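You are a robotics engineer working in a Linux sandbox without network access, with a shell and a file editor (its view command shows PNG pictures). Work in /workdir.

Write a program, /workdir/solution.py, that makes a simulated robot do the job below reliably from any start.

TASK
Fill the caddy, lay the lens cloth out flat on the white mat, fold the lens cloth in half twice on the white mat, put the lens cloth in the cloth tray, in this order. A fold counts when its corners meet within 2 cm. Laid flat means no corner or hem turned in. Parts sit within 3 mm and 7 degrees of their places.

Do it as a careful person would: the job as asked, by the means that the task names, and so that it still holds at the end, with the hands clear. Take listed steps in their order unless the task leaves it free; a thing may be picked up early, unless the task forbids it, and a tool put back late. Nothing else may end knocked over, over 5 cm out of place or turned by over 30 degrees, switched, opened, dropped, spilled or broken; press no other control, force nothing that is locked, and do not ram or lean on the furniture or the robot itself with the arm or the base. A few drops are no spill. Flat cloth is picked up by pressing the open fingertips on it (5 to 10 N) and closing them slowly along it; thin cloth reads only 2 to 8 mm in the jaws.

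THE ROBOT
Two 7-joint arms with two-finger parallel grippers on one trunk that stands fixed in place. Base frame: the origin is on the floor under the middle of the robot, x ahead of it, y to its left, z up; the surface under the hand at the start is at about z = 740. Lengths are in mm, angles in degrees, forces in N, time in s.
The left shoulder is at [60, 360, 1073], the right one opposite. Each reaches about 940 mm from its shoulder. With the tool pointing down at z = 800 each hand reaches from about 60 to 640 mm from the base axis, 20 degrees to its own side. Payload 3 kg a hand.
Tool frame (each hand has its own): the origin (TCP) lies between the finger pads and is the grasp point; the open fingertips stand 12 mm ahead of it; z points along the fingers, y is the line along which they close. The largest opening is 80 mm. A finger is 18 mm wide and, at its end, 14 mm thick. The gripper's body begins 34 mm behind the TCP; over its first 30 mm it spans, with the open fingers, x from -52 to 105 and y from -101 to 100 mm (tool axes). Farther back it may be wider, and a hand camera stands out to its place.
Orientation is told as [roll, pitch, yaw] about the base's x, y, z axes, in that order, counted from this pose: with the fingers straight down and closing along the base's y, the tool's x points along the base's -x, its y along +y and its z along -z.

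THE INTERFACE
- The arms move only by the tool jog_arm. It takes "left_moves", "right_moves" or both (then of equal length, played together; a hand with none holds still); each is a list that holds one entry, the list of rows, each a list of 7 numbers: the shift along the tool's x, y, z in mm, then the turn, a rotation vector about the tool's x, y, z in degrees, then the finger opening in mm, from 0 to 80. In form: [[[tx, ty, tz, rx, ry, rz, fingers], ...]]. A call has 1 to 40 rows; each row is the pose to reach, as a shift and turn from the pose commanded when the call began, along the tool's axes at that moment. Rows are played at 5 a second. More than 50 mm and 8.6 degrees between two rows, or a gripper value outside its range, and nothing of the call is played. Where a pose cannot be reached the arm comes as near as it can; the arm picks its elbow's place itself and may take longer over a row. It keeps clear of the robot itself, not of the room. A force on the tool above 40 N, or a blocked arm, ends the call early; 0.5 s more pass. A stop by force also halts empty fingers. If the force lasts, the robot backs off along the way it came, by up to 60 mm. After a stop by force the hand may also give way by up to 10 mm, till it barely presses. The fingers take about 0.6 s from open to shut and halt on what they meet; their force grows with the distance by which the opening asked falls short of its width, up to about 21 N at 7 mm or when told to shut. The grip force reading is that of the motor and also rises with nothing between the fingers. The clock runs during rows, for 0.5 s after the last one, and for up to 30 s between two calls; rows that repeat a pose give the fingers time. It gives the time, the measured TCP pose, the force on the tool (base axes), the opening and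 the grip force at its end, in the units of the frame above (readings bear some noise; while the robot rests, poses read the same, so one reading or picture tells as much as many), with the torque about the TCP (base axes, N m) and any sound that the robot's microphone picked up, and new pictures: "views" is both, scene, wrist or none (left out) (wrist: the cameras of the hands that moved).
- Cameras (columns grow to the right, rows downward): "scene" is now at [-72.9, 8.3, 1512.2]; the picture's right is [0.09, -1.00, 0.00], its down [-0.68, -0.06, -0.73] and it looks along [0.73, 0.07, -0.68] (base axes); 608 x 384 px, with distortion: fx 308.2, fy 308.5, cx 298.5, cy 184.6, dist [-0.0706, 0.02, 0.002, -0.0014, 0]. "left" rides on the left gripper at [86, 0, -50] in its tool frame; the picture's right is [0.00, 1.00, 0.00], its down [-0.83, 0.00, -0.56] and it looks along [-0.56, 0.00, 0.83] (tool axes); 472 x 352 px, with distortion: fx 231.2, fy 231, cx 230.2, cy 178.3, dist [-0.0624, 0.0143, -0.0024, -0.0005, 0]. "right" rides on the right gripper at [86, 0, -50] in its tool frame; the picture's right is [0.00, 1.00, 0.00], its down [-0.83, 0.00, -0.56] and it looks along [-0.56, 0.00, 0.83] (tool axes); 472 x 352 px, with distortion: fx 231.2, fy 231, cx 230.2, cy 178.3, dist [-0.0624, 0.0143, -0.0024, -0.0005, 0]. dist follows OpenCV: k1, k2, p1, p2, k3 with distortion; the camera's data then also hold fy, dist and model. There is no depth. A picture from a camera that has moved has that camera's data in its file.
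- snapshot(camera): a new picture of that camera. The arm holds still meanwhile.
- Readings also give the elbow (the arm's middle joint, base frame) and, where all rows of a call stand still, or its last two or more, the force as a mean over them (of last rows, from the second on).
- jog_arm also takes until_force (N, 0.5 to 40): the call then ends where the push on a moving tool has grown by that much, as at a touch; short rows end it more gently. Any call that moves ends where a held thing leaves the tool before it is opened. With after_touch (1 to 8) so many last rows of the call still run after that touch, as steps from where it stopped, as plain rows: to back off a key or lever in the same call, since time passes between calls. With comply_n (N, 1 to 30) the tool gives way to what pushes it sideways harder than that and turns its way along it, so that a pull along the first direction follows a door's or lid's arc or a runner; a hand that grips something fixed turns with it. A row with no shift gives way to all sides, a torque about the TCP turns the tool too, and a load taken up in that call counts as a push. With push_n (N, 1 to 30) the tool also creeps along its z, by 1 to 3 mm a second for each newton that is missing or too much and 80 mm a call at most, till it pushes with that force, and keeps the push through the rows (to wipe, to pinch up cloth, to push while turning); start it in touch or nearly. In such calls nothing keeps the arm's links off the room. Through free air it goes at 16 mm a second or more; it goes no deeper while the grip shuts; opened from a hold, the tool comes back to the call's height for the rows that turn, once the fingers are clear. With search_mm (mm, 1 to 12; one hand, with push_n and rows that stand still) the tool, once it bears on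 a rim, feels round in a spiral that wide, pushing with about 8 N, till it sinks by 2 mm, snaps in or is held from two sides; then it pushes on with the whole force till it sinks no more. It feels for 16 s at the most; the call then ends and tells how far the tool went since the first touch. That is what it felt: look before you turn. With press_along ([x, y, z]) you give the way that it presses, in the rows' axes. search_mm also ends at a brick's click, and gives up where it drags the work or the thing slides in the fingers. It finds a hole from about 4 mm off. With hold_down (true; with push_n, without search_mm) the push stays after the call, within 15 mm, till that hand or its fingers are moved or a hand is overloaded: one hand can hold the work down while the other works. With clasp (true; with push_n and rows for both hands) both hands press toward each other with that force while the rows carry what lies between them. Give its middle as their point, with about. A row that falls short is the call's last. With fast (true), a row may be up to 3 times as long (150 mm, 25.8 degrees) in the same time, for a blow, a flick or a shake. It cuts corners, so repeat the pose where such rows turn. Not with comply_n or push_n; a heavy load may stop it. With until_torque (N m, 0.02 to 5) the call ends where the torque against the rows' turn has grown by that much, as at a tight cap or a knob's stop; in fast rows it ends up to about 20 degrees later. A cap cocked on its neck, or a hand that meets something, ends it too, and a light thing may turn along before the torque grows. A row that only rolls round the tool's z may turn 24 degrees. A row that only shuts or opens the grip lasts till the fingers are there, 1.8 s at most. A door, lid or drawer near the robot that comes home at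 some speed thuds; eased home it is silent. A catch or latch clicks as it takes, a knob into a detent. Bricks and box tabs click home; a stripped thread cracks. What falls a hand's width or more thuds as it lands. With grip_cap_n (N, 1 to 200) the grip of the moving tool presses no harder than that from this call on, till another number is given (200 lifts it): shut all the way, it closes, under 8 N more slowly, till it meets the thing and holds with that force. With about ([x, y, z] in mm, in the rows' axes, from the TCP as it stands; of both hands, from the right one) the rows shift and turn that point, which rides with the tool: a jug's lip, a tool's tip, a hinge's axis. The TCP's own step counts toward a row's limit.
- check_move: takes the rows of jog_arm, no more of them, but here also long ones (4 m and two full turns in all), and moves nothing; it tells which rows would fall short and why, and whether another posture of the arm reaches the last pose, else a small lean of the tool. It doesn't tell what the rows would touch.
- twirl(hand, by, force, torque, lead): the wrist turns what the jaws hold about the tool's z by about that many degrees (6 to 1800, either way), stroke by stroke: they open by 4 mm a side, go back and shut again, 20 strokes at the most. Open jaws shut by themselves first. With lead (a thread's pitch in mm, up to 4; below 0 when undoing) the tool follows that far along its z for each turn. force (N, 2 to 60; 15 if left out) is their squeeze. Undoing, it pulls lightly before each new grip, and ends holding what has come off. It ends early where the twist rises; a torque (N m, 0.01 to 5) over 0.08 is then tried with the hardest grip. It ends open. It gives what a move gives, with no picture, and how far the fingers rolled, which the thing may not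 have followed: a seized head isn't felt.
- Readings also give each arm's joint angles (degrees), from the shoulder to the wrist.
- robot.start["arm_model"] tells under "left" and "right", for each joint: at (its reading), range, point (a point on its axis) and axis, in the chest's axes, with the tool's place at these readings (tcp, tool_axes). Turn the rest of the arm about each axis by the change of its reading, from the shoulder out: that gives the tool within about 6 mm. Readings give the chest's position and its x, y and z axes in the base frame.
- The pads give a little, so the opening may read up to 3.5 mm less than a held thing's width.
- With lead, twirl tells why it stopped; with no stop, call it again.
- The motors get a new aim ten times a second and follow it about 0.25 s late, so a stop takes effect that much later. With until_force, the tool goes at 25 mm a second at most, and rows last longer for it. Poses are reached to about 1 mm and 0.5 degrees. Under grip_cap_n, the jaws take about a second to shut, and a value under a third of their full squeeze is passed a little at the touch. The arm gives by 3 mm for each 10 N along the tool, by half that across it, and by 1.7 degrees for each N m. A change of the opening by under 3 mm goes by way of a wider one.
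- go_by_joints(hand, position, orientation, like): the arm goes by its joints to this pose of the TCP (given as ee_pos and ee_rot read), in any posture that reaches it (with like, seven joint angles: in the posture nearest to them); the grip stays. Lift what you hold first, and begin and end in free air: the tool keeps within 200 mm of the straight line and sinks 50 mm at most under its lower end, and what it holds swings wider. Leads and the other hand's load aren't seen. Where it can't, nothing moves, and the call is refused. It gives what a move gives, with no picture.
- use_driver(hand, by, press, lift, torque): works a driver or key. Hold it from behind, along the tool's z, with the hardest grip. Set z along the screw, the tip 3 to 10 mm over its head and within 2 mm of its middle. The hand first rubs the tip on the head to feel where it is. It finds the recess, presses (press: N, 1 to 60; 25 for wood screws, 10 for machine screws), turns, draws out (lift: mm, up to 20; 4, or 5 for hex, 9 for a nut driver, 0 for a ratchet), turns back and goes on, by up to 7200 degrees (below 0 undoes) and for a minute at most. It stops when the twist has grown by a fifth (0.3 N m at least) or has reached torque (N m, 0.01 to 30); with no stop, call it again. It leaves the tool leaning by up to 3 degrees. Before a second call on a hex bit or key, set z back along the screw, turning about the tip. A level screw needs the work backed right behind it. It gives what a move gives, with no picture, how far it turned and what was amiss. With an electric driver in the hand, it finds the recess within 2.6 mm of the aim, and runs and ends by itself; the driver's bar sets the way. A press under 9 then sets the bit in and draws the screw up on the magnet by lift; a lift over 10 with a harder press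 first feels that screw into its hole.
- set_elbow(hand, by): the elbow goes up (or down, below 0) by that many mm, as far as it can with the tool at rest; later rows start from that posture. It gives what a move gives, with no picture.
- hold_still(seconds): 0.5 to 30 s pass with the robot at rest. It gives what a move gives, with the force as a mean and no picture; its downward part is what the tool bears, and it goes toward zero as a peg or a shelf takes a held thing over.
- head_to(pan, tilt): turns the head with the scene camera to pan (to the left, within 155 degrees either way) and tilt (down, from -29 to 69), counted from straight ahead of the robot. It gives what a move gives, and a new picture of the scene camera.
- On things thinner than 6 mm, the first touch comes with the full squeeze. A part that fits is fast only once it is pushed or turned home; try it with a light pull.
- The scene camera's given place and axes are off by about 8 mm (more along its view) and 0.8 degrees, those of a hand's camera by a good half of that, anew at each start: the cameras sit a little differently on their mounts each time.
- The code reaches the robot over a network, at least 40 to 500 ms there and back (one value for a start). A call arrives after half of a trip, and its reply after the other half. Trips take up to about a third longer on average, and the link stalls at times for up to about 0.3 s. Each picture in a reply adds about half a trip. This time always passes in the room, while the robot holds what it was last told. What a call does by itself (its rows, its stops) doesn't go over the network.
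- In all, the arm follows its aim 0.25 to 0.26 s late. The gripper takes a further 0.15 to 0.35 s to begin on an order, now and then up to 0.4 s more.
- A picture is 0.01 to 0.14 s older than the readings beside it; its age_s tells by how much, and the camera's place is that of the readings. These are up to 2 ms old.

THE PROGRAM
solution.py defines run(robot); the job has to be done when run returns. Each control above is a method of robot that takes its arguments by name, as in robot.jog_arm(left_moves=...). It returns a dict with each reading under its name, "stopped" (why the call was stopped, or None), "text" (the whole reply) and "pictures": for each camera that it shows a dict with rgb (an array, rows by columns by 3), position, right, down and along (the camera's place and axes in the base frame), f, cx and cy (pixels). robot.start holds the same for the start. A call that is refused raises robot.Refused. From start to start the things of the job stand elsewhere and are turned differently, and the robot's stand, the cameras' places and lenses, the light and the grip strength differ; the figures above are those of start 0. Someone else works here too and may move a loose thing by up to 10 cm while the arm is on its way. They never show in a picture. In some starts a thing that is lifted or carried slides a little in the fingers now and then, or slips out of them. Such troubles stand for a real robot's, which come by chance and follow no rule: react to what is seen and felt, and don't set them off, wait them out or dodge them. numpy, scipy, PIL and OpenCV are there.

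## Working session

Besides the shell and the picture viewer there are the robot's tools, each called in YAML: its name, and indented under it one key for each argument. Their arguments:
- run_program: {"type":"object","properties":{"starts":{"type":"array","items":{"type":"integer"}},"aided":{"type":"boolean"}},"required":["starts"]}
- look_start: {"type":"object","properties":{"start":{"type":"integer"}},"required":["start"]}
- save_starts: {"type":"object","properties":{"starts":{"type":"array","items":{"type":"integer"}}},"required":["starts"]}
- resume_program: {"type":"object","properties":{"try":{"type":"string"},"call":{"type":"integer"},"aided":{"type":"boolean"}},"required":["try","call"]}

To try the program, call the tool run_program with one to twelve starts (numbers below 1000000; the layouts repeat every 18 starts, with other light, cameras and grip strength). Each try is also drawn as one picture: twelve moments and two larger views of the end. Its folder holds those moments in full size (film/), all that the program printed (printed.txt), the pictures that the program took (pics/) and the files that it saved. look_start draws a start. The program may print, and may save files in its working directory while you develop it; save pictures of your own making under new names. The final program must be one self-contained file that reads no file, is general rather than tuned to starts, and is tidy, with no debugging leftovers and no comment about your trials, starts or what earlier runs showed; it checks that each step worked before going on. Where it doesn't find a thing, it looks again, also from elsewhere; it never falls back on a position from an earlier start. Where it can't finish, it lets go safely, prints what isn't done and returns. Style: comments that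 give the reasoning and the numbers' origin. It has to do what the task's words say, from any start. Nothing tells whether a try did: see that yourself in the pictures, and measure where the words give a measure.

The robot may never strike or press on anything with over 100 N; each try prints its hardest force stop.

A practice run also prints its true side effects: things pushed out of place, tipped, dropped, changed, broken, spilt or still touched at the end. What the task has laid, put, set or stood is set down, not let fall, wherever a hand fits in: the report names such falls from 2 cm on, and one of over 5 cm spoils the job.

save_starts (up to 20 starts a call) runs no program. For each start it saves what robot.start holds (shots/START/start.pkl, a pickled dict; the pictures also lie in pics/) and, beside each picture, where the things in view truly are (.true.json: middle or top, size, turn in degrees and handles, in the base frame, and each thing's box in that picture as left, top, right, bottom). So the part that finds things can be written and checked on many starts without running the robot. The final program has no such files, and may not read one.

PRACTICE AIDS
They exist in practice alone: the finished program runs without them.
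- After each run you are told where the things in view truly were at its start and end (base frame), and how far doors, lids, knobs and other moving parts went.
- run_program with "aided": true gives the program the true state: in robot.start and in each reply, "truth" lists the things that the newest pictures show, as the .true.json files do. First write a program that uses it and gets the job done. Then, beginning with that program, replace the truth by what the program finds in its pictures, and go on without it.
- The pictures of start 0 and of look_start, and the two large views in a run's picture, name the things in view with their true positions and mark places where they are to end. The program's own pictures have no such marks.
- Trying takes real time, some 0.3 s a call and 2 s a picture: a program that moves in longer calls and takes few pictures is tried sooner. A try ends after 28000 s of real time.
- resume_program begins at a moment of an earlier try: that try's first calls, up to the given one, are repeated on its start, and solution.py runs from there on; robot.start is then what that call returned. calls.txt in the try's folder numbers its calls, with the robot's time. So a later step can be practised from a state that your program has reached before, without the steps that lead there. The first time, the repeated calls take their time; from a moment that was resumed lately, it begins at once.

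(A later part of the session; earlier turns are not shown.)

View /workdir/tmp/a.png

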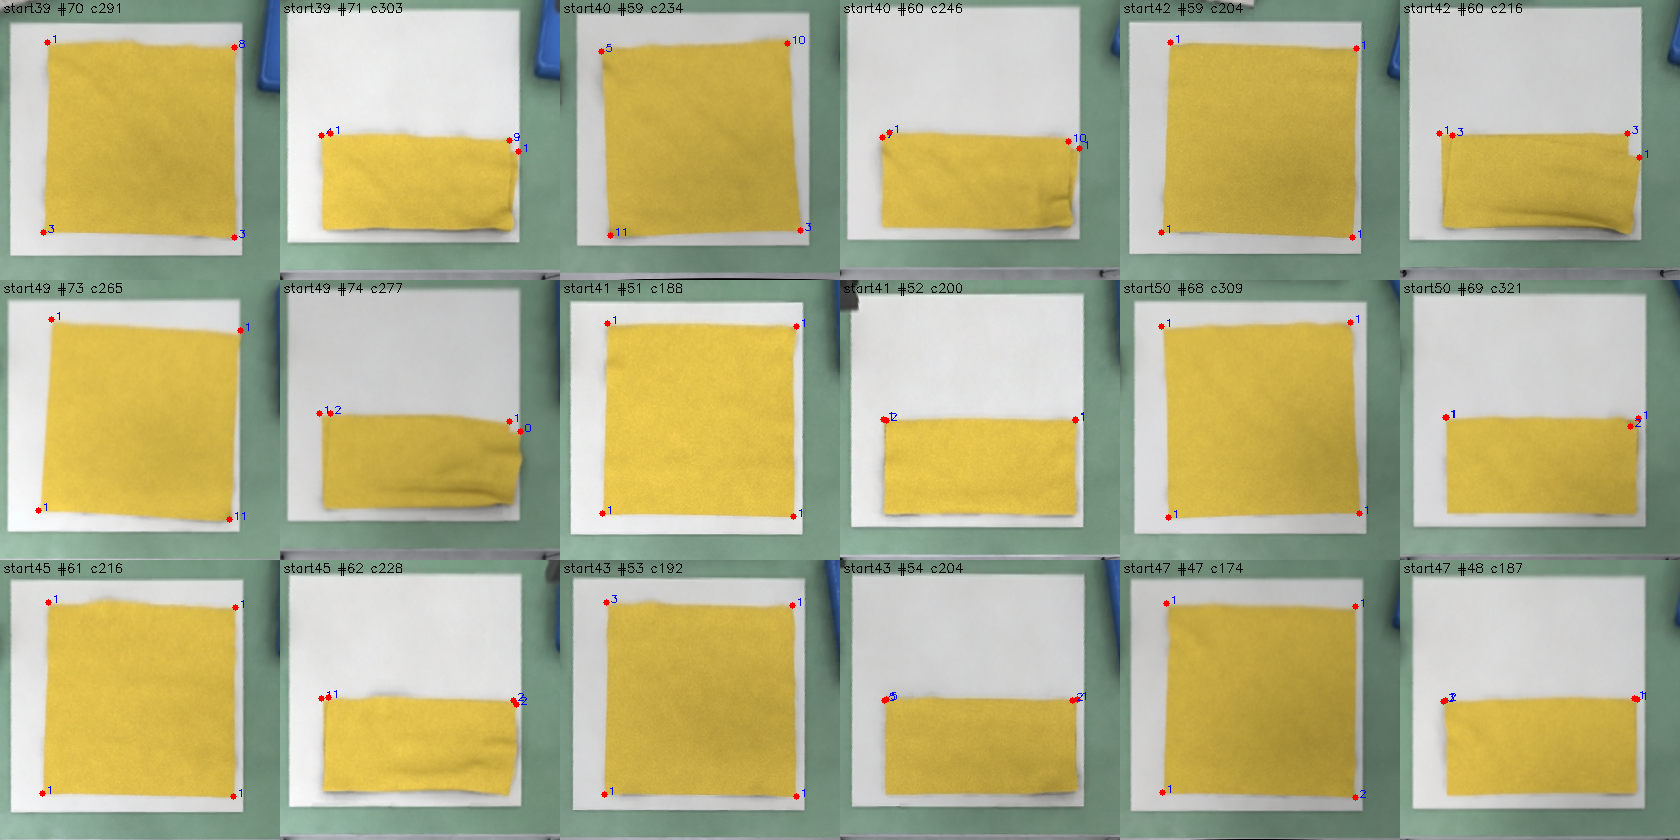

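```bash
cd /workdir && for p in 39:291 40:234 42:204 49:265 45:216 41:188 43:192 50:173 47:174; do s=${p%:*}; c=${p#*:}; echo "== $s"; awk -v c=$c '$1>c+2 && $1<=c+10' runs/094_start$s/joints.txt | sed 's/, /,/g' | cut -c1-170; done; sed -n '/^296 /,/^301 /p' runs/094_start39/calls.txt | cut -c1-400
```

```text
== 39
294 647 jog_ ([740,292,764],[-16,53,26,91,-31,43,-68]) ([736,73,765],[25,75,15,45,-11,58,-55])
295 653 jog_ ([741,291,755],[-16,54,25,91,-31,42,-68]) ([737,75,756],[25,78,15,41,-11,59,-55])
296 654 jog_ ([740,292,801],[-18,48,27,93,-29,45,-69]) ([735,75,800],[24,70,16,48,-11,60,-54])
297 656 jog_ ([740,292,917],[-20,37,32,94,-23,55,-72]) ([736,74,915],[23,60,17,50,-10,68,-54])
298 659 jog_ ([782,297,912],[-18,36,25,102,-34,26,-62]) ([782,78,913],[26,57,9,61,-20,42,-48])
299 663 jog_ ([606,295,764],[-22,37,26,124,-34,27,-60]) ([606,77,765],[23,52,17,91,-15,36,-45])
300 666 jog_ ([561,296,764],[-22,32,25,132,-36,22,-57]) ([561,77,766],[24,47,18,101,-15,31,-42])
301 668 jog_ ([562,296,864],[-33,17,38,136,-20,32,-68]) ([563,77,865],[20,36,21,104,-12,40,-43])
== 40
237 516 jog_ ([719,307,765],[-22,51,29,97,-35,41,-63]) ([727,84,765],[25,75,18,45,-14,59,-56])
238 527 jog_ ([719,306,756],[-21,52,28,97,-35,40,-62]) ([727,86,756],[25,77,18,43,-14,58,-56])
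239 528 jog_ ([719,306,802],[-23,46,30,99,-32,44,-64]) ([727,86,801],[24,71,18,48,-14,60,-56])
240 530 jog_ ([720,305,917],[-26,35,36,100,-25,53,-68]) ([727,85,915],[23,60,19,51,-12,68,-55])
241 533 jog_ ([782,300,911],[-22,38,29,101,-38,27,-60]) ([780,78,914],[25,56,12,62,-23,42,-48])
242 537 jog_ ([606,298,763],[-25,38,28,123,-38,28,-57]) ([606,78,767],[21,52,19,92,-17,36,-44])
243 540 jog_ ([560,299,764],[-26,33,28,132,-40,24,-55]) ([562,77,765],[22,47,19,101,-18,31,-40])
244 542 jog_ ([559,298,863],[-38,18,42,136,-23,32,-67]) ([561,77,865],[19,36,23,104,-14,39,-42])
== 42
207 503 jog_ ([740,290,764],[-12,51,20,92,-24,41,-73]) ([731,70,764],[21,76,23,45,-22,60,-50])
208 514 jog_ ([741,290,755],[-11,52,19,91,-24,41,-73]) ([732,72,756],[22,77,23,44,-22,59,-50])
209 516 jog_ ([741,290,802],[-12,47,21,93,-22,44,-73]) ([732,72,800],[20,71,24,49,-21,61,-49])
210 519 jog_ ([740,291,917],[-15,36,25,94,-18,54,-76]) ([732,73,915],[20,61,25,50,-19,70,-49])
211 522 jog_ ([783,297,912],[-13,35,19,102,-27,24,-67]) ([782,78,912],[22,59,18,59,-31,46,-44])
212 526 jog_ ([606,299,764],[-15,35,19,124,-26,25,-66]) ([605,77,767],[17,54,25,90,-26,40,-38])
213 534 jog_ ([562,298,764],[-16,30,18,133,-28,20,-64]) ([562,76,765],[17,49,25,99,-27,35,-34])
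214 536 jog_ ([561,297,865],[-24,15,30,136,-14,31,-73]) ([561,77,864],[14,38,30,102,-22,43,-37])
== 49
268 575 jog_ ([736,339,763],[-19,51,23,94,-28,40,-76]) ([722,117,765],[26,76,17,46,-6,52,-54])
269 585 jog_ ([736,338,756],[-18,52,22,94,-28,40,-75]) ([724,122,757],[27,79,17,41,-6,53,-55])
270 587 jog_ ([736,338,800],[-20,47,24,96,-26,43,-76]) ([722,121,803],[25,71,18,49,-6,53,-54])
271 589 jog_ ([737,339,917],[-23,35,29,96,-20,53,-80]) ([722,122,918],[24,60,19,52,-5,61,-52])
272 592 jog_ ([782,346,911],[-21,36,23,103,-29,24,-70]) ([780,127,912],[28,62,12,54,-15,39,-53])
273 596 jog_ ([607,346,765],[-23,35,21,124,-29,25,-69]) ([605,127,764],[24,56,20,87,-10,31,-48])
274 608 jog_ ([560,349,765],[-24,30,20,134,-30,21,-67]) ([561,124,765],[24,51,20,97,-10,26,-45])
275 609 jog_ ([560,347,864],[-32,15,32,137,-16,31,-78]) ([560,124,865],[21,39,24,101,-8,34,-45])
== 45
219 478 jog_ ([735,297,764],[-13,51,20,93,-24,41,-72]) ([729,72,764],[22,75,23,46,-22,60,-51])
220 489 jog_ ([735,295,756],[-12,52,20,93,-25,40,-71]) ([730,74,756],[22,77,22,44,-22,60,-51])
221 490 jog_ ([735,295,802],[-14,46,22,95,-23,43,-72]) ([728,74,803],[21,70,23,50,-21,61,-50])
222 493 jog_ ([735,296,916],[-16,35,26,96,-18,53,-75]) ([730,75,917],[20,61,24,50,-19,70,-50])
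223 495 jog_ ([782,298,910],[-14,35,20,102,-28,24,-66]) ([782,75,912],[22,58,17,60,-30,45,-44])
224 499 jog_ ([606,297,764],[-16,35,20,124,-27,25,-65]) ([607,76,764],[18,54,23,90,-24,39,-39])
225 502 jog_ ([561,297,764],[-16,30,19,133,-28,20,-63]) ([561,74,764],[18,49,24,100,-27,34,-34])
226 504 jog_ ([560,298,864],[-25,16,31,136,-15,31,-72]) ([562,74,864],[14,38,29,103,-22,43,-37])
== 41
191 440 jog_ ([738,295,764],[-18,53,27,92,-32,43,-67]) ([733,76,765],[24,75,17,45,-14,58,-54])
192 446 jog_ ([738,295,756],[-17,54,26,92,-32,42,-67]) ([733,78,756],[25,77,17,43,-13,58,-54])
193 448 jog_ ([737,295,801],[-19,49,28,94,-30,45,-68]) ([732,77,802],[23,70,18,49,-13,59,-53])
194 451 jog_ ([739,296,917],[-22,38,33,94,-24,55,-72]) ([732,77,918],[23,60,19,50,-12,68,-53])
195 453 jog_ ([783,298,912],[-20,37,26,101,-35,27,-62]) ([783,76,912],[25,57,11,62,-22,42,-48])
196 457 jog_ ([606,297,766],[-23,37,27,123,-35,28,-59]) ([605,76,765],[21,52,19,92,-16,36,-44])
197 460 jog_ ([562,298,765],[-24,32,26,132,-37,23,-57]) ([560,76,765],[22,47,19,101,-17,31,-41])
198 462 jog_ ([560,297,866],[-34,17,40,136,-20,32,-68]) ([563,75,865],[18,36,24,104,-13,40,-42])
== 43
195 418 jog_ ([733,296,763],[-19,52,27,94,-32,42,-67]) ([729,77,764],[28,75,11,45,-8,59,-55])
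196 424 jog_ ([733,296,756],[-18,53,26,93,-33,41,-67]) ([729,79,756],[28,77,11,42,-8,59,-55])
197 426 jog_ ([734,296,801],[-20,48,29,95,-30,44,-68]) ([729,79,800],[27,70,11,48,-8,60,-54])
198 428 jog_ ([733,297,917],[-23,37,34,96,-24,54,-72]) ([730,78,916],[27,60,12,49,-7,69,-54])
199 430 jog_ ([781,297,912],[-20,37,26,102,-36,26,-61]) ([783,78,913],[29,57,5,60,-17,44,-49])
200 434 jog_ ([605,297,764],[-24,37,27,123,-36,28,-59]) ([605,76,766],[26,51,14,91,-11,37,-47])
201 437 jog_ ([561,298,764],[-24,32,26,132,-38,22,-56]) ([561,77,766],[28,46,14,100,-12,32,-43])
202 439 jog_ ([561,297,863],[-34,18,40,136,-22,32,-68]) ([562,76,865],[25,35,17,103,-9,41,-44])
== 50
176 376 jog_ ([734,297,763],[-12,50,20,94,-24,40,-70]) ([733,78,764],[26,74,12,46,-6,56,-58])
177 381 jog_ ([734,298,756],[-12,51,19,93,-25,40,-70]) ([734,81,756],[26,77,12,43,-6,57,-58])
178 383 jog_ ([734,298,801],[-13,46,21,96,-23,43,-71]) ([734,80,802],[26,70,13,49,-5,58,-58])
179 385 jog_ ([732,299,915],[-16,34,25,97,-18,53,-74]) ([732,81,916],[25,59,14,52,-5,66,-57])
180 387 jog_ ([781,299,911],[-14,35,20,102,-27,24,-66]) ([780,79,912],[28,56,6,64,-14,38,-52])
181 391 jog_ ([606,298,764],[-16,35,20,124,-26,25,-65]) ([605,79,765],[25,51,15,93,-9,33,-49])
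182 394 jog_ ([562,299,765],[-16,30,19,133,-28,20,-63]) ([561,79,764],[26,46,15,102,-10,28,-46])
183 395 jog_ ([560,299,865],[-25,15,30,136,-14,31,-73]) ([559,79,864],[23,34,18,105,-7,37,-46])
== 47
177 368 jog_ ([731,194,763],[-10,55,28,89,-33,45,-59]) ([728,-34,762],[15,61,15,72,-18,50,-54])
178 373 jog_ ([732,193,756],[-9,56,27,88,-33,44,-59]) ([728,-34,756],[15,61,15,72,-18,49,-54])
179 380 jog_ ([732,193,756],[-9,56,27,88,-33,44,-59]) ([728,-34,756],[15,62,15,71,-18,49,-54])
180 382 jog_ ([732,194,802],[-10,50,29,90,-31,47,-60]) ([727,-35,801],[14,56,16,75,-17,52,-55])
181 384 jog_ ([732,194,917],[-14,40,34,91,-25,57,-63]) ([729,-34,916],[13,46,18,74,-15,62,-56])
182 386 jog_ ([782,196,911],[-9,39,25,96,-39,30,-51]) ([784,-30,911],[18,46,10,79,-27,37,-47])
183 390 jog_ ([607,196,765],[-14,40,28,118,-36,30,-49]) ([609,-31,764],[14,44,17,104,-21,35,-46])
184 392 jog_ ([562,195,765],[-14,35,28,127,-38,26,-46]) ([564,-31,764],[15,40,17,113,-22,30,-42])
296 654.3 s jog_arm
297 656.5 s jog_arm
298 659.1 s jog_arm
299 662.9 s jog_arm
300 665.9 s jog_arm
301 667.5 s jog_arm
```

```bash
cd /workdir && ls runs/094_start42 runs/094_start42/film; head -c 1500 runs/094_start42/calls.txt; grep -n -E '^ *(208|209|210|211|212|213|214)\b' runs/094_start42/calls.txt | cut -c1-300; cat dev/rs.py | cut -c1-400
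```

```text
runs/094_start42:
all.pkl
bench.pkl
calls.txt
film
film.png
joints.txt
log.txt
pics
printed.txt
solution.py

runs/094_start42/film:
00_0s.png
01_34s.png
02_75s.png
03_117s.png
04_172s.png
05_246s.png
06_315s.png
07_438s.png
08_587s.png
09_688s.png
10_803s.png
11_865s.png
1 4.3 s jog_arm
2 4.7 s snapshot
3 10.2 s jog_arm
4 10.7 s snapshot
5 11.3 s snapshot
6 16.4 s jog_arm
7 16.8 s snapshot
8 17.4 s snapshot
9 22.4 s jog_arm
10 22.8 s snapshot
11 28.2 s jog_arm
12 28.6 s snapshot
13 33.8 s jog_arm
14 34.3 s snapshot
15 36.3 s jog_arm
16 39.6 s jog_arm
17 40.1 s snapshot
18 42.1 s jog_arm
19 42.5 s snapshot
20 46.1 s jog_arm
21 46.6 s snapshot
22 48.9 s jog_arm
23 54.6 s jog_arm
24 56.8 s jog_arm
25 58.6 s jog_arm
26 59.0 s snapshot
27 63.8 s jog_arm
28 64.2 s snapshot
29 66.4 s jog_arm
30 69.8 s jog_arm
31 70.2 s snapshot
32 71.9 s jog_arm
33 73.5 s jog_arm
34 75.2 s jog_arm
35 75.6 s snapshot
36 79.3 s jog_arm
37 79.9 s snapshot
38 82.1 s jog_arm
39 87.7 s jog_arm
40 89.4 s jog_arm
41 91.3 s jog_arm
42 91.8 s snapshot
43 95.5 s jog_arm
44 95.9 s snapshot
45 98.1 s jog_arm
46 101.5 s jog_arm
47 101.9 s snapshot
48 103.9 s jog_arm
49 104.3 s snapshot
50 109.1 s jog_arm
51 109.5 s snapshot
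52 111.9 s jog_arm
53 117.4 s jog_arm
54 119.1 s jog_arm
55 121.0 s jog_arm
56 121.5 s snapshot
57 124.7 s jog_arm
58 125.1 s snapshot
59 127.3 s jog_arm
60 130.6 s jog_arm
61 131.1 s snapshot
62 133.0 s jog_arm
63 133.5 s snapshot
64 136.0 s jog_arm
65 137.7 s jog_arm
66 139.5 s jog_arm
67 144.0 s jog_arm
68 144.5 s snapshot
69 148.8 s jog_arm
70 149.2 s snapshot
71 153.4 s jog_arm
72 153.8 s snapshot
73 157.4 s jog_arm
74 157.9 s snapshot
75 162.2 s jog_arm
76 162.6 s snapshot
77 166.3 s jog_arm
78 166.7 s snapshot
79 168.9 s jog_arm
80 172.2 s jog_arm
81 17208:208 514.3 s jog_arm
209:209 516.3 s jog_arm
210:210 518.8 s jog_arm
211:211 521.7 s jog_arm
212:212 525.8 s jog_arm
213:213 533.6 s jog_arm
214:214 535.5 s jog_arm

_REST={'079_start2': ({'left': [-4.537, 4.917, 9.51, -0.084, 0.184, 0.09], 'right': [3.01, 1.578, 6.034, 0.343, 0.252, 0.34], 'scene': [-2.972, -2.349, 21.402, 0.464, 0.41, 0.676]}, {'left': [191.508, 194.212, 178.885], 'right': [193.933, 203.504, 197.275], 'scene': [191.0, 191.793, 181.0]}, ([739.812, 100.153], -0.017301975519259057, 339.46216803188986), ([920.0, -224.0], 21.0, 190), ([812.0, 416
def restore(b):
    f=b.robot.snapshot(camera='scene')['pictures']['scene']['f']
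    mo,wh,mat,tray,cad,_=min(_REST.values(),key=lambda r:abs(r[5]-f))
    b.mounts.update({k:np.array(v) for k,v in mo.items()}); b.whites.update({k:np.array(v) for k,v in wh.items()})
    b.mat=Square(*mat); b.tray=Square(*tray); c=Caddy(np.array(cad[0]),cad[1]); parts=make_parts()
    for i,p in enumerate(parts): p.place,p.axes=lifted(c.socket(i),Caddy.FLOOR),np.eye(3)
    b.obstacles=np.concatenate([c.skin()]+[p.skin() for p in parts]); b.first_views=[b.look('scene')]
    for h in HANDS:
        if b.arms.width(h)<14: b.arms.opening[h]=0
```

```bash
cd /workdir; grep -h -E 'AB (bal|light|done)' runs/08[5-9]*/log.txt runs/09[0-3]*/log.txt | cut -c1-170 | head -50; for s in 37 38 39 40 41 43 44 45 47 50; do echo "== $s"; grep -E 'VARI|edges|AB pinched|TOP|MISH.*fold' runs/094_start$s/log.txt | cut -c1-200 | head -14; done
```

```text
AB done c49 x [597, 720, 709, 576] y [215, 192, 185, 234] z [1, 1, 6, 8] max 150
AB done c51 x [720, 718, 698, 699] y [200, 189, 197, 202] z [1, 1, 8, 4] max 23
AB done c53 x [730, 682, 699, 707] y [204, 198, 193, 204] z [1, 1, 7, 3] max 48
AB bal [-2.3 -2.8  8.7] [-0.17, 0.04, -0.02]
AB bal [-0.4 -1.2  7.7] [0.29, 0.0, 0.01]
AB bal [ 0.4 -1.4  7.5] [0.13, 0.02, -0.03]
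AB light [1.3 0.1 3.3] [-0.15, -0.01, 0.03]
AB light [ 1.3 -0.5  4.2] [-0.16, -0.01, 0.06]
AB light [-0.3  0.2  2.1] [-0.14, 0.02, 0.01]
AB done c62 x [733, 720, 720, 715] y [200, 190, 200, 207] z [1, 0, 6, 3] max 19
AB done c76 x [860, 722, 848, 846] y [103, 190, 109, 90] z [7, 1, 32, 1] max 163
== 37
VARIANT [11, 18]
edges [[1.5, 0.5], [1.5, 0.5]]
edges [[1.5, 0.5], [1.5, 0.5]]
edges [[0.5, 0.0], [-8.0, -8.5]]
edges [[1.0, 0.5], [-9.0, -9.5]]
edges [[0.5, 0.0], [-7.5, -8.0]]
AB pinched c220 x [727, 736, 729, 717] y [-335, -335, -92, -94] z [3, 3, 1, 2] max 243 l w7.4 r w2.4
TOP shot 57 c231 corner [733.5, -97.5] facing 40.9 ground 742.0 i3 x [4, 6, 0, -3] y [-9, -1, 4, 0] z [1, 1, 1, 3] max 14
TOP shot 63 c257 corner [660.7, -419.9] facing 96.3 ground 744.0 i3 x [5, 3, -6, -8] y [-4, 1, 6, 0] z [1, 1, 2, 3] max 15
TOP shot 64 c265 corner [660.7, -419.9] facing 96.3 ground 744.0 i3 x [9, 7, -2, -3] y [-3, 2, 6, 1] z [1, 1, 2, 3] max 14
TOP shot 65 c273 corner [660.7, -419.9] facing 96.3 ground 744.0 i3 x [14, 12, 3, 1] y [-3, 1, 6, 0] z [1, 1, 2, 3] max 14
== 38
VARIANT [16, 11]
edges [[-1.5, -1.0], [-1.5, -1.0]]
edges [[1.5, 0.5], [1.5, 0.5]]
edges [[1.0, -0.5], [-24.0, -22.0]]
AB pinched c213 x [736, 732, 727, 724] y [197, -34, -29, 194] z [1, 1, 2, 2] max 231 l w2.6 r w8.2
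TOP shot 56 c225 corner [719.7, 206.6] facing 50.0 ground 742.0 i3 x [4, -27, -28, 3] y [2, 0, -12, -14] z [1, 1, 1, 2] max 35
TOP shot 57 c233 corner [719.7, 206.6] facing 50.0 ground 742.0 i3 x [1, -30, -28, -9] y [5, 2, -12, -5] z [1, 1, 1, 3] max 34
TOP shot 58 c241 corner [719.7, 206.6] facing 50.0 ground 742.0 i3 x [0, -31, -28, -14] y [5, 2, -12, -1] z [1, 1, 1, 3] max 33
TOP shot 64 c267 corner [643.5, -130.1] facing 104.0 ground 744.0 i3 x [2, -32, -14, -10] y [2, 0, -6, -1] z [1, 1, 1, 2] max 34
== 39
VARIANT [16, 11]
edges [[2.5, 3.0], [2.5, 3.0]]
edges [[0.0, -1.5], [0.0, -1.5]]
edges [[-4.0, -2.5], [-23.5, -23.5]]
  MISHAP c327 in fold_second: the cloth is not in the fingers [1.9, 0.1]
== 40
VARIANT [16, 11]
edges [[-1.5, -0.5], [-1.5, -0.5]]
edges [[0.5, 0.0], [0.5, 0.0]]
edges [[-5.5, -4.5], [-19.5, -22.5]]
edges [[-6.5, -5.0], [-26.0, -29.5]]
AB pinched c276 x [722, 720, 704, 714] y [62, 78, 299, 294] z [1, 11, 4, 1] max 238 l w2.0 r w2.4
TOP shot 68 c287 corner [712.3, 307.8] facing 49.3 ground 742.0 i2 x [4, 0, -12, -6] y [3, -7, -25, -11] z [2, 1, 7, 3] max 33
TOP shot 69 c295 corner [712.3, 307.8] facing 49.3 ground 742.0 i2 x [5, 0, -4, -5] y [3, -7, -12, -7] z [2, 1, 7, 3] max 19
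TOP shot 70 c303 corner [712.3, 307.8] facing 49.3 ground 742.0 i2 x [5, 0, -3, -4] y [3, -7, -9, -6] z [2, 1, 7, 3] max 15
TOP shot 76 c328 corner [627.6, -27.3] facing 114.1 ground 744.0 i2 x [3, 5, -13, -11] y [3, -7, -2, -1] z [1, 1, 9, 3] max 20
TOP shot 77 c336 corner [627.6, -27.3] facing 114.1 ground 744.0 i2 x [13, 15, -2, -1] y [3, -8, -2, -1] z [1, 1, 8, 3] max 19
TOP shot 78 c344 corner [627.6, -27.3] facing 114.1 ground 744.0 i2 x [21, 22, 6, 6] y [3, -8, -3, -1] z [1, 1, 8, 3] max 18
== 41
VARIANT [11, 18]
edges [[-0.5, -1.0], [-0.5, -1.0]]
edges [[1.0, 1.0], [1.0, 1.0]]
edges [[0.5, 0.5], [-10.5, -11.5]]
edges [[1.0, 0.5], [-12.5, -13.5]]
AB pinched c227 x [723, 736, 729, 716] y [63, 68, 307, 307] z [1, 1, 1, 2] max 244 l w3.1 r w5.8
TOP shot 60 c238 corner [727.1, 301.1] facing 43.3 ground 742.0 i3 x [-2, 6, 0, -7] y [-6, 1, 5, 2] z [1, 2, 1, 3] max 13
TOP shot 61 c246 corner [727.1, 301.1] facing 43.3 ground 742.0 i3 x [-2, 6, 1, 0] y [-6, 0, 5, -1] z [1, 1, 2, 3] max 11
TOP shot 67 c271 corner [628.8, -37.2] facing 105.5 ground 744.0 i3 x [3, 2, -2, -3] y [-1, 2, 6, -1] z [1, 2, 2, 4] max 8
== 43
VARIANT [11, 18]
edges [[0.0, 0.5], [0.0, 0.5]]
edges [[0.0, 0.0], [0.0, 0.0]]
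edges [[-0.5, -1.0], [-17.5, -16.5]]
AB pinched c227 x [731, 716, 718, 730] y [65, 69, 304, 302] z [1, 2, 3, 5] max 239 l w2.4 r w5.8
TOP shot 61 c238 corner [716.3, 301.7] facing 48.7 ground 742.0 i2 x [-1, -6, -1, 0] y [-6, -11, -1, 2] z [2, 1, 6, 5] max 15
TOP shot 67 c263 corner [622.2, -37.9] facing 108.4 ground 744.0 i2 x [4, 3, -3, -1] y [1, -2, 0, 6] z [3, 2, 6, 5] max 9
== 44
VARIANT [11, 18]
edges [[0.5, -0.5], [0.5, -0.5]]
edges [[0.5, 0.0], [0.5, 0.0]]
edges [[-0.5, -1.0], [-10.0, -11.0]]
edges [[-1.0, -1.0], [-13.0, -13.5]]
edges [[-1.5, -1.5], [-14.0, -15.0]]
AB pinched c306 x [712, 712, 729, 726] y [198, -37, -37, 200] z [5, 2, 5, 11] max 238 l w3.2 r w1.8
TOP shot 78 c317 corner [719.0, 201.1] facing 46.5 ground 742.0 i3 x [-13, -9, -2, -5] y [-3, -2, -3, 0] z [10, 1, 1, 14] max 14
TOP shot 84 c343 corner [650.4, -140.3] facing 101.0 ground 744.0 i3 x [-4, 4, 7, 1] y [-3, -2, -2, 3] z [9, 1, 2, 11] max 12
== 45
VARIANT [16, 11]
edges [[2.0, 0.0], [2.0, 0.0]]
edges [[4.0, 3.5], [-0.5, 0.0]]
edges [[3.5, 2.5], [-13.0, -15.0]]
edges [[3.5, 3.0], [-13.0, -15.0]]
edges [[3.5, 2.5], [-15.5, -18.0]]
AB pinched c259 x [718, 729, 734, 722] y [58, 60, 300, 292] z [2, 1, 1, 2] max 243 l w2.3 r w1.7
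TOP shot 71 c270 corner [723.0, 307.0] facing 45.0 ground 742.0 i3 x [-27, -20, 3, -8] y [-9, -3, 3, 0] z [1, 1, 1, 2] max 32
TOP shot 72 c278 corner [723.0, 307.0] facing 45.0 ground 742.0 i3 x [-27, -22, 0, -12] y [-9, -3, 2, -1] z [1, 1, 1, 3] max 29
TOP shot 78 c297 corner [720.0, 306.0] facing 45.0 ground 742.0 i3 x [-24, -19, 3, -9] y [-8, -2, 3, 0] z [1, 1, 1, 3] max 29
TOP shot 83 c306 corner [719.6, 306.5] facing 46.2 ground 742.0 i3 x [-24, -19, 3, -9] y [-8, -2, 2, 0] z [1, 1, 1, 3] max 29
== 47
VARIANT [11, 18]
edges [[0.5, 0.0], [0.5, 0.0]]
edges [[1.0, 1.0], [1.0, 1.0]]
edges [[0.5, 0.5], [-15.5, -16.5]]
AB pinched c210 x [730, 729, 709, 731] y [-49, 196, 203, -30] z [1, 2, 4, 1] max 253 l w1.7 r w1.6
VARIANT [11, 18]
edges [[1.5, 2.0], [1.5, 2.0]]
edges [[0.5, 0.0], [0.5, 0.0]]
edges [[-1.5, -1.5], [-17.5, -18.0]]
AB pinched c345 x [724, 748, 746, 712] y [-46, 181, 185, -26] z [1, 1, 1, 2] max 232 l w2.5 r w1.9
TOP shot 76 c356 corner [717.9, 202.1] facing 45.0 ground 742.0 i0 x [-6, 18, 15, -17] y [14, -19, -18, -25] z [3, 1, 2, 1] max 41
TOP shot 77 c364 corner [717.9, 202.1] facing 45.0 ground 742.0 i0 x [-2, 22, 26, -17] y [8, -30, -46, -26] z [4, 1, 1, 2] max 61
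TOP shot 78 c372 corner [717.9, 202.1] facing 45.0 ground 742.0 i0 x [2, 31, 36, -16] y [2, -56, -78, -26] z [5, 1, 1, 3] max 87
VARIANT [11, 18]
== 50
VARIANT [16, 11]
edges [[-1.0, -1.0], [-1.0, -1.0]]
edges [[0.5, 0.5], [0.5, 0.5]]
edges [[-1.0, -1.0], [-23.5, -19.5]]
AB pinched c212 x [717, 749, 743, 697] y [54, 286, 286, 59] z [1, 1, 2, 2] max 234 l w2.2 r w2.1
VARIANT [16, 11]
edges [[-1.5, -1.5], [-1.5, -1.5]]
edges [[2.5, 2.0], [2.5, 2.0]]
edges [[1.5, 1.5], [-19.5, 1.5]]
edges [[0.5, 0.5], [-37.0, 0.5]]
edges [[0.5, 0.5], [-39.5, 0.5]]
AB pinched c354 x [715, 731, 727, 690] y [54, 289, 282, 71] z [3, 1, 2, 2] max 236 l w1.9 r w3.0
```

```bash
cd /workdir && cat src/50_bench.py; sed -n 1,110p src/20_view.py; for s in 37 39 40 41 42 43 44 45; do echo "== $s"; grep -E 'filled|SEE|MISH' runs/094_start$s/log.txt | sed -E 's/ TRUE.*//; s/SEE shot [0-9]+ //; s/blunt /b/; s/hems /h/; s/ c[0-9]+\]/]/; s/, /,/g' | head -12| tr '\n' ';' | cut -c1-640; echo; done
```

```text
# ------------------------------------------------------------------------------------------ the bench

class Bench:
    """What all steps share: the arms, the cameras, the mat and the tray."""

    def __init__(self, robot):
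        self.robot, self.arms = robot, Arms(robot)
        self.mounts = {name: np.zeros(6) for name in (*HANDS, "scene")}
        self.whites = {name: np.full(3, 200.0) for name in self.mounts}
        self.mat, self.tray, self.first_views = None, None, []
        self.obstacles = np.zeros((0, 3))       # points on the filled caddy

    def look(self, name):
        picture = self.robot.snapshot(camera=name)["pictures"][name]
        hand = (self.arms.measured(name), self.arms.width(name)) if name in HANDS else ()
        return View(name, picture, self.mounts, self.whites, *hand)

    def rest_pose(self, hand):
        """Beside the table's front corner, where the arm hides nothing from the head."""
        return pose((400, 650 * SIDE[hand]), 1050)

    def park(self, *hands):
        self.arms.move({h: [at_height(self.arms.aim[h], max(self.arms.aim[h][2], 950)), self.rest_pose(h)]
                        for h in hands})

    def ground(self, xy):
        return MAT_TOP if self.mat.beyond(xy) < 0 else TABLE

    def survey(self):
        """Finds the mat, and learns from it where the cameras truly sit and how they show white."""
        self.arms.move({h: [(self.rest_pose(h), 80)] for h in HANDS})
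        for head in (None, (0, 43), (30, 43), (-30, 43)):
            if head:
                self.robot.head_to(pan=head[0], tilt=head[1])
            scene = self.look("scene")
            from_head = find_mat([scene])
            if from_head is None:
                continue
            views = [scene] + self.mat_views(from_head)
            from_hands = find_mat(views[1:])
            if from_hands is not None:
                for name in self.whites:
                    self.whites[name] = mat_white([v for v in views if v.name == name], from_hands)
                self.mat = calibrate(views, {"scene": from_head, "left": from_hands, "right": from_hands})
                self.tray = find_tray(views)
                if self.mat is not None and self.tray is not None:
                    self.first_views = views
                    return
            self.park(*HANDS)
        raise Trouble("the white mat and the tray were not found")

    def mat_views(self, mat):
        """Each hand looks at the mat from its side and from the front; the left, which needs the finest aim for
        the caddy, looks across it the other way too."""
        def over(hand, ahead, aside, z, yaw):
            return within_reach(hand, pose(mat.middle + [ahead, aside * SIDE[hand]], z, yaw * SIDE[hand]))

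        views = []
        for place in ((-80, 190, 970, -90), (-140, 220, 1000, 0)):
            self.arms.move({h: [over(h, *place)] for h in HANDS}, rest=4)
            views += [self.look(h) for h in HANDS]
        across = over("left", -50, 40, 960, 75 + azimuth(outward("left", mat.middle)))
        self.arms.move({"left": [across], "right": [self.rest_pose("right")]}, rest=4)
        return views + [self.look("left")]


# ------------------------------------------------------------------------------------------- pictures

TABLE = 740.0           # the task's figure for the work surface
MAT_TOP = TABLE + 2.0
HAND_CAMERA = np.array([86.0, 0.0, -50.0])      # the task's figures, in the tool's axes

# Hue, its tolerance, least and most saturation, least and most brightness, with the mat as white. The hues were
# read from pictures of the things; they stay within 3 degrees under all lights.
COLOURS = {
    "red": (3, 12, 0.45, 1, 0.15, 9), "orange": (29, 8, 0.55, 1, 0.2, 9), "yellow": (47, 9, 0.42, 1, 0.16, 9),
    "green": (136, 20, 0.27, 1, 0.14, 0.7), "blue": (218, 12, 0.42, 1, 0.22, 9), "dark": (0, 180, 0, 1, 0.01, 0.3),
    "white": (0, 180, 0, 0.14, 0.4, 9), "grey": (0, 180, 0, 0.11, 0.2, 9), "table": (138, 40, 0.12, 0.4, 0.2, 9),
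}


def is_colour(rgb, name):
    hsv = cv2.cvtColor(np.ascontiguousarray(rgb, np.float32).reshape(-1, 1, 3), cv2.COLOR_RGB2HSV)
    hue, saturation, brightness = np.moveaxis(hsv.reshape(np.shape(rgb)), -1, 0)
    middle, tolerance, pale, rich, dim, bright = COLOURS[name]
    return ((abs(wrap(hue - middle)) <= tolerance) & (pale <= saturation) & (saturation <= rich)
            & (dim <= brightness) & (brightness <= bright))


class View:
    """A picture with its camera. mounts[name] is that camera's true place on its mount: a shift and a turn
    in the camera's own axes, found by calibrate(). whites[name] is how that camera shows the white mat."""

    def __init__(self, name, picture, mounts, whites, tool=None, opening=80.0):
        self.name, self.mounts, self.whites = name, mounts, whites
        self.tool, self.opening, self.masks = tool, opening, {}
        self.raw = np.asarray(picture["rgb"], np.float32)
        self.size = self.raw.shape[1::-1]
        self.given_place = np.array(picture["position"], float)
        # A hand camera's place is told with a standing error of up to 1 mm, which the resting tool's reading lacks.
        if tool is not None and dist(tool[:3] + axes(tool) @ HAND_CAMERA, self.given_place) < 2.5:
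            self.given_place = tool[:3] + axes(tool) @ HAND_CAMERA
        given = np.array([picture["right"], picture["down"], picture["along"]], float).T
        self.given_axes = Rotation.from_matrix(given).as_matrix()
        self.focal = np.array([picture["f"], picture.get("fy", picture["f"])], float)
        self.centre = np.array([picture["cx"], picture["cy"]], float)
        self.lens = np.array(picture.get("dist", np.zeros(5)), float)

    @property
    def place(self):
        return self.given_place + self.given_axes @ self.mounts[self.name][:3]

    @property
    def axes(self):
        return self.given_axes @ Rotation.from_rotvec(self.mounts[self.name][3:], degrees=True).as_matrix()

    @property
    def rgb(self):
        """Colours with the mat's white as 1, which takes out the camera's cast and brightness."""
        return self.raw / self.whites[self.name]

    def mask(self, colour):
        """1 where the picture has that colour. "clear" is where the hand's own fingers hide nothing."""
        if colour not in self.masks:
            found = self._clear() if colour == "clear" else is_colour(self.rgb, colour)
            self.masks[colour] = found.astype(np.float32)
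        return self.masks[colour]

    def _clear(self):
        clear = np.zeros(self.raw.shape[:2], np.uint8)
        clear[2:-2, 2:-2] = 1
        for sign, (near, far) in itertools.product((-1, 1), zip(FINGER, FINGER[1:])) if self.tool is not None else ():
            block = [(x, sign * (self.opening / 2 + y), z) for z, half, inner, outer in (near, far)
                     for x in (-half - 1, half + 1) for y in (inner - 1, outer + 1)]
            corners = self.pixels(self.tool[:3] + np.array(block) @ axes(self.tool).T)
            cv2.fillConvexPoly(clear, cv2.convexHull(np.round(corners[corners[:, 0] > -999]).astype(np.int32)), 0)
        return clear

    def pixels(self, points):
        """Where points show; those behind the camera or far outside its field go to (-1000, -1000)."""
        q = (np.asarray(points, float) - self.place) @ self.axes
        x, y = (q[..., i] / np.maximum(q[..., 2], 1e-3) for i in (0, 1))
        r2 = x * x + y * y
        seen = (q[..., 2] > 1) & (r2 < 3.0)
        x, y, r2 = x * seen, y * seen, r2 * seen
        k1, k2, p1, p2, k3 = self.lens
        gain = 1 + r2 * (k1 + r2 * (k2 + r2 * k3))
        bent = np.stack([x * gain + 2 * p1 * x * y + p2 * (r2 + 2 * x * x),
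                         y * gain + 2 * p2 * x * y + p1 * (r2 + 2 * y * y)], -1)
        return np.where(seen[..., None], bent * self.focal + self.centre, -1000.0)

    def rays(self, pixels):
        pixels = np.asarray(pixels, float)
        flat = cv2.undistortPointsIter(((pixels - self.centre) / self.focal).reshape(-1, 1, 2), np.eye(3), self.lens,
                                       None, None, (cv2.TERM_CRITERIA_COUNT, 20, 0)).reshape(-1, 2)
        return (np.c_[flat, np.ones(len(flat))] @ self.axes.T).reshape(pixels.shape[:-1] + (3,))

    def on_plane(self, pixels, z):
        rays = self.rays(pixels)
        return self.place + rays * ((z - self.place[2]) / rays[..., 2:])

    def inside(self, pixels, margin=1.0):
        return np.all((pixels >= margin) & (pixels <= np.array(self.size) - 1 - margin), -1)


def sample(image, pixels):
    """Values of an image between its pixels; 0 outside it."""
    flat = np.asarray(pixels, np.float32).reshape(-1, 2)
    width = 1000        # OpenCV takes maps of under 32767 rows and columns
    padded = np.zeros(((len(flat) // width + 1) * width, 2), np.float32)
    padded[:len(flat)] = flat
    out = cv2.remap(np.asarray(image, np.float32), padded.reshape(-1, width, 2), None, cv2.INTER_LINEAR)
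    return out.reshape((-1,) + image.shape[2:])[:len(flat)].reshape(np.shape(pixels)[:-1] + image.shape[2:])


== 37
filled c86 188s real 247;[192s] a0.315 at [584,-506] t-41 [236,146] b91 h0 ;[319s] a0.758 at [630,-226] t-5 [249,285] b59 h3 ;[361s] a0.783 at [705,-211] t-1 [237,285] b27 h3 ;[398s] a0.742 at [636,-223] t-3 [220,290] b21 h3 ;[426s] a0.907 at [795,-221] t0 [272,272] b18 h3 ;[447s] a0.949 at [734,-218] t0 [282,278] b20 h3 ;[488s] a0.474 at [660,-218] t-0 [140,279] b13 h3 ;[584s] a0.246 at [662,-158] t-4 [143,144] b14 h0 ;[630s] a0.246 at [662,-158] t-5 [143,144] b16 h0 ;[665s] a0.236 at [669,-515] t-39 [143,146] b19 h0 ;[720s] a0.238 at [675,-504] t-40 [142,145] b21 h0 ;

== 39
filled c87 151s real 200;[157s] a0.308 at [569,-99] t38 [151,210] b65 h0 ;[255s] a0.727 at [632,199] t3 [229,291] b46 h3 ;[293s] a0.804 at [736,177] t2 [253,281] b29 h3 ;  MISHAP c156 in take_hem: stopped in row 3 (left hand): the held thing left the tool; the commanded pose is now the measured one [14.4,14.4];[322s] a0.764 at [728,174] t4 [233,281] b26 h3 ;[424s] a0.422 at [589,246] t37 [337,158] b122 h0 ;[524s] a0.706 at [613,204] t10 [240,283] b68 h3 ;[560s] a0.787 at [735,183] t-2 [242,292] b26 h3 ;[596s] a0.735 at [637,183] t-6 [225,277] b13 h3 ;[622s] a0.940 at [789,181] t1 [282,276] b15 h3 ;[640s] a0.956 at [739,178] t-1 [283

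== 40
filled c90 157s real 203;[161s] a0.260 at [566,-119] t-21 [206,133] b34 h0 ;[266s] a0.757 at [647,190] t6 [241,273] b38 h3 ;  MISHAP c144 in take_hem: stopped in row 4 (left hand): the held thing left the tool; the commanded pose is now the measured one [12.6,14.3];[292s] a0.716 at [653,186] t4 [219,288] b36 h3 ;[394s] a0.738 at [635,192] t-3 [223,285] b27 h3 ;[430s] a0.815 at [740,183] t-4 [246,283] b22 h3 ;[466s] a0.689 at [627,187] t0 [228,280] b28 h3 ;[492s] a0.922 at [787,182] t0 [276,274] b28 h3 ;[509s] a0.953 at [725,188] t2 [278,280] b12 h3 ;[546s] a0.472 at [653,177] t-1 [137,286] b21 h3 ;[624s] a0.250 at [650,233] t4 [143,

== 41
filled c86 169s real 211;[178s] a0.235 at [650,-130] t11 [126,189] b57 h0 ;  MISHAP c103 in take_lowest: the cloth is not in the fingers [2.8,0.0];[311s] a0.745 at [630,184] t-6 [225,282] b23 h3 ;[349s] a0.789 at [746,178] t2 [239,278] b16 h3 ;[387s] a0.706 at [639,187] t1 [208,286] b17 h3 ;[414s] a0.936 at [785,184] t-1 [277,276] b16 h3 ;[432s] a0.961 at [737,180] t-1 [280,278] b15 h3 ;[466s] a0.483 at [658,181] t-0 [139,281] b11 h3 ;[551s] a0.241 at [661,238] t-2 [141,145] b14 h0 ;[600s] a0.238 at [662,238] t-4 [140,145] b12 h0 ;[633s] a0.234 at [655,-128] t-29 [143,139] b12 h0 ;

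== 42
filled c106 223s real 275;[228s] a0.186 at [602,-94] t-45 [197,109] b60 h0 ;[362s] a0.693 at [619,195] t-4 [219,298] b49 h3 ;[404s] a0.713 at [735,190] t-5 [220,287] b35 h3 ;[447s] a0.736 at [641,179] t-5 [224,292] b30 h3 ;[476s] a0.934 at [787,182] t0 [276,274] b16 h3 ;[494s] a0.954 at [736,176] t-2 [276,280] b13 h3 ;[540s] a0.480 at [655,178] t-2 [145,289] b24 h3 ;[578s] a0.728 at [636,185] t6 [228,284] b34 h3 ;[607s] a0.716 at [811,181] t0 [228,280] b36 h3 ;[609s] a0.717 at [811,181] t0 [228,280] b32 h3 ;  MISHAP c247 in take_hem: stopped in row 9 (right hand): the arm was blocked; the commanded pose is now the measured one [2.4,

== 43
filled c84 155s real 204;[161s] a0.353 at [582,-146] t-45 [242,158] b76 h0 ;[294s] a0.801 at [654,190] t9 [247,282] b27 h3 ;[331s] a0.697 at [711,173] t2 [207,282] b20 h3 ;[368s] a0.753 at [653,186] t2 [226,281] b22 h3 ;[394s] a0.932 at [791,181] t-1 [278,274] b14 h3 ;[411s] a0.958 at [731,182] t-1 [281,278] b17 h3 ;[443s] a0.483 at [658,181] t0 [142,280] b12 h3 ;[510s] a0.241 at [652,229] t4 [143,145] b23 h0 ;[542s] a0.242 at [652,229] t4 [145,146] b25 h0 ;[574s] a0.233 at [654,-128] t-27 [145,140] b27 h0 ;[582s] a0.233 at [653,-128] t-27 [146,140] b27 h0 ;

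== 44
filled c84 141s real 200;[145s] a0.225 at [632,-199] t-5 [122,207] b64 h0 ;[246s] a0.679 at [628,81] t-8 [225,282] b56 h1 ;  MISHAP c165 in hold_neighbours: the cloth is not in the fingers [0.0,1.7];[339s] a0.474 at [580,-18] t44 [270,265] b240 h0 ;[439s] a0.680 at [640,104] t6 [262,254] b58 h2 ;[474s] a0.628 at [732,67] t0 [202,280] b32 h3 ;[510s] a0.735 at [632,88] t1 [222,282] b17 h3 ;[535s] a0.932 at [764,82] t0 [278,278] b18 h3 ;[552s] a0.956 at [733,84] t0 [280,278] b14 h3 ;[583s] a0.486 at [659,82] t-1 [142,281] b8 h3 ;[674s] a0.231 at [654,131] t1 [140,143] b26 h0 ;

== 45
filled c114 212s real 269;[217s] a0.218 at [623,-93] t15 [137,198] b70 h0 ;[346s] a0.691 at [622,181] t-6 [222,277] b36 h3 ;[388s] a0.773 at [747,181] t1 [234,286] b24 h3 ;[426s] a0.735 at [644,182] t2 [219,296] b31 h3 ;[453s] a0.944 at [789,183] t1 [286,274] b19 h3 ;[470s] a0.963 at [735,180] t-1 [283,279] b19 h3 ;[508s] a0.471 at [658,179] t-1 [140,283] b15 h3 ;[595s] a0.231 at [658,240] t0 [134,146] b18 h0 ;[644s] a0.225 at [659,240] t1 [129,148] b16 h0 ;[646s] a0.228 at [658,239] t0 [130,148] b18 h0 ;[660s] a0.227 at [659,240] t1 [130,148] b16 h0 ;
```

```bash
cd /workdir && for d in runs/08[3-9]* runs/09[0-3]*; do echo "== $d $(grep -h -E '^P(=|\.update)' $d/solution.py | tail -1 | cut -c1-170)"; grep -h -E 'AB (pressed|at|closed|pinched|done)' $d/log.txt | sed -E 's/, /,/g; s/^AB //' | cut -c1-120 | head -7; done
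```

```text
== runs/083_start2 
done c31 x [617,703,689,613] y [215,208,205,231] z [1,1,2,1] max 93
== runs/084_start2 
pinched c32 x [731,722,704,712] y [-30,-28,207,201] z [6,7,3,1] max 239 l F3.7 T-0.07 w2.8 r F4.4 T0.02 w2.0
done c48 x [717,724,705,695] y [201,184,194,202] z [1,1,4,5] max 34
== runs/085_start2 P=dict(near_off=0,far_off=0,near_in=7,over=10,lean=10,near_open=62,far_open=62,order='far',force=7)
pressed c21 x [719,721,721,722] y [-56,-50,218,216] z [9,9,1,1] max 274 l F7.5 T0.1 w62.1 r F6.7 T0.18 w61.8
closed ('left',) c24 x [735,735,733,730] y [-34,-31,200,203] z [7,9,3,1] max 237 l F7.0 T-0.01 w1.9 r F6.8 T0.08 w61.8
closed ('right',) c28 x [731,721,712,723] y [-34,-33,195,204] z [6,6,3,1] max 238 l F-0.2 T-0.01 w1.9 r F4.1 T-0.04 w1.8
done c49 x [597,720,709,576] y [215,192,185,234] z [1,1,6,8] max 150
== runs/086_start2 P.update(near_off=2,far_off=2,over=19,lean=8,order='both')
pressed c25 x [719,721,721,722] y [-56,-46,216,216] z [9,7,2,1] max 272 l F6.7 T0.04 w62.1 r F7.3 T-0.09 w61.9
closed ('right','left') c30 x [730,720,705,715] y [-33,-28,203,198] z [6,7,4,1] max 237 l F3.4 T-0.03 w2.7 r F3.4 T0.01 
done c51 x [720,718,698,699] y [200,189,197,202] z [1,1,8,4] max 23
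== runs/087_start2 P.update(near_off=1,far_off=1,over=19,lean=8,order='ease',steps=((62,36),(36,24)),ease=3.5)
pressed c21 x [719,722,721,722] y [-56,-47,217,216] z [9,8,1,1] max 273 l F8.0 T0.1 w62.1 r F7.9 T-0.13 w62.1
at 36 c24 x [723,713,721,727] y [-48,-43,211,204] z [6,7,1,1] max 259 l F6.8 T-0.01 w37.5 r F7.1 T-0.08 w35.3
at 24 c27 x [728,713,717,730] y [-42,-38,207,199] z [7,8,2,1] max 249 l F6.6 T0.02 w22.6 r F7.9 T-0.05 w23.0
closed c32 x [735,718,710,727] y [-34,-32,202,200] z [6,7,5,1] max 237 l F2.7 T0.02 w1.5 r F0.3 T-0.02 w2.0
done c53 x [730,682,699,707] y [204,198,193,204] z [1,1,7,3] max 48
== runs/088_start2 P.update(near_off=1,far_off=1,near_in=5,over=16,lean=11,order='ease',steps=((62,24),),ease=0,balance=3,light=1.8,taut=4)
pressed c30 x [719,722,721,722] y [-56,-48,217,216] z [9,8,1,1] max 273 l F5.9 T-0.1 w61.9 r F2.4 T-0.17 w61.9
at 24 c33 x [728,719,731,735] y [-43,-42,209,198] z [6,8,1,1] max 252 l F6.0 T0.0 w23.2 r F2.3 T-0.08 w27.2
closed c38 x [730,721,730,737] y [-34,-34,200,193] z [6,7,3,1] max 234 l F6.3 T0.0 w3.2 r F2.4 T0.04 w1.9
done c62 x [733,720,720,715] y [200,190,200,207] z [1,0,6,3] max 19
== runs/089_start2 
== runs/090_start2 
== runs/091_start2 
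pinched c31 x [727,725,725,732] y [-36,-30,200,194] z [6,7,4,1] max 236 l F-0.1 T0.01 w2.3 r F-0.8 T-0.01 w1.9
== runs/092_start2 
pinched c27 x [730,723,710,725] y [-33,-31,203,200] z [6,7,3,1] max 237 l F0.4 T-0.04 w2.7 r F0.4 T-0.01 w2.0
pressed c44 x [726,714,713,724] y [199,191,196,205] z [1,1,8,1] max 17 l F3.4 T-0.1 w79.7 r F-0.7 T0.01 w80.1
at 40 c47 x [722,715,707,719] y [201,189,183,191] z [5,1,40,30] max 42 l F4.2 T-0.08 w38.6 r F0.0 T0.0 w80.1
at 20 c50 x [716,715,705,716] y [204,190,182,188] z [11,0,45,34] max 47 l F4.3 T-0.1 w18.5 r F-0.6 T0.02 w80.1
at 0 c53 x [721,714,706,721] y [201,191,183,191] z [15,0,48,31] max 49 l F4.3 T-0.04 w2.8 r F-0.6 T0.0 w80.1
done c76 x [860,722,848,846] y [103,190,109,90] z [7,1,32,1] max 163
== runs/093_start2 
pinched c35 x [731,721,712,723] y [-29,-28,202,196] z [7,7,2,1] max 232 l F-0.5 T0.04 w2.9 r F0.9 T0.01 w5.2
```

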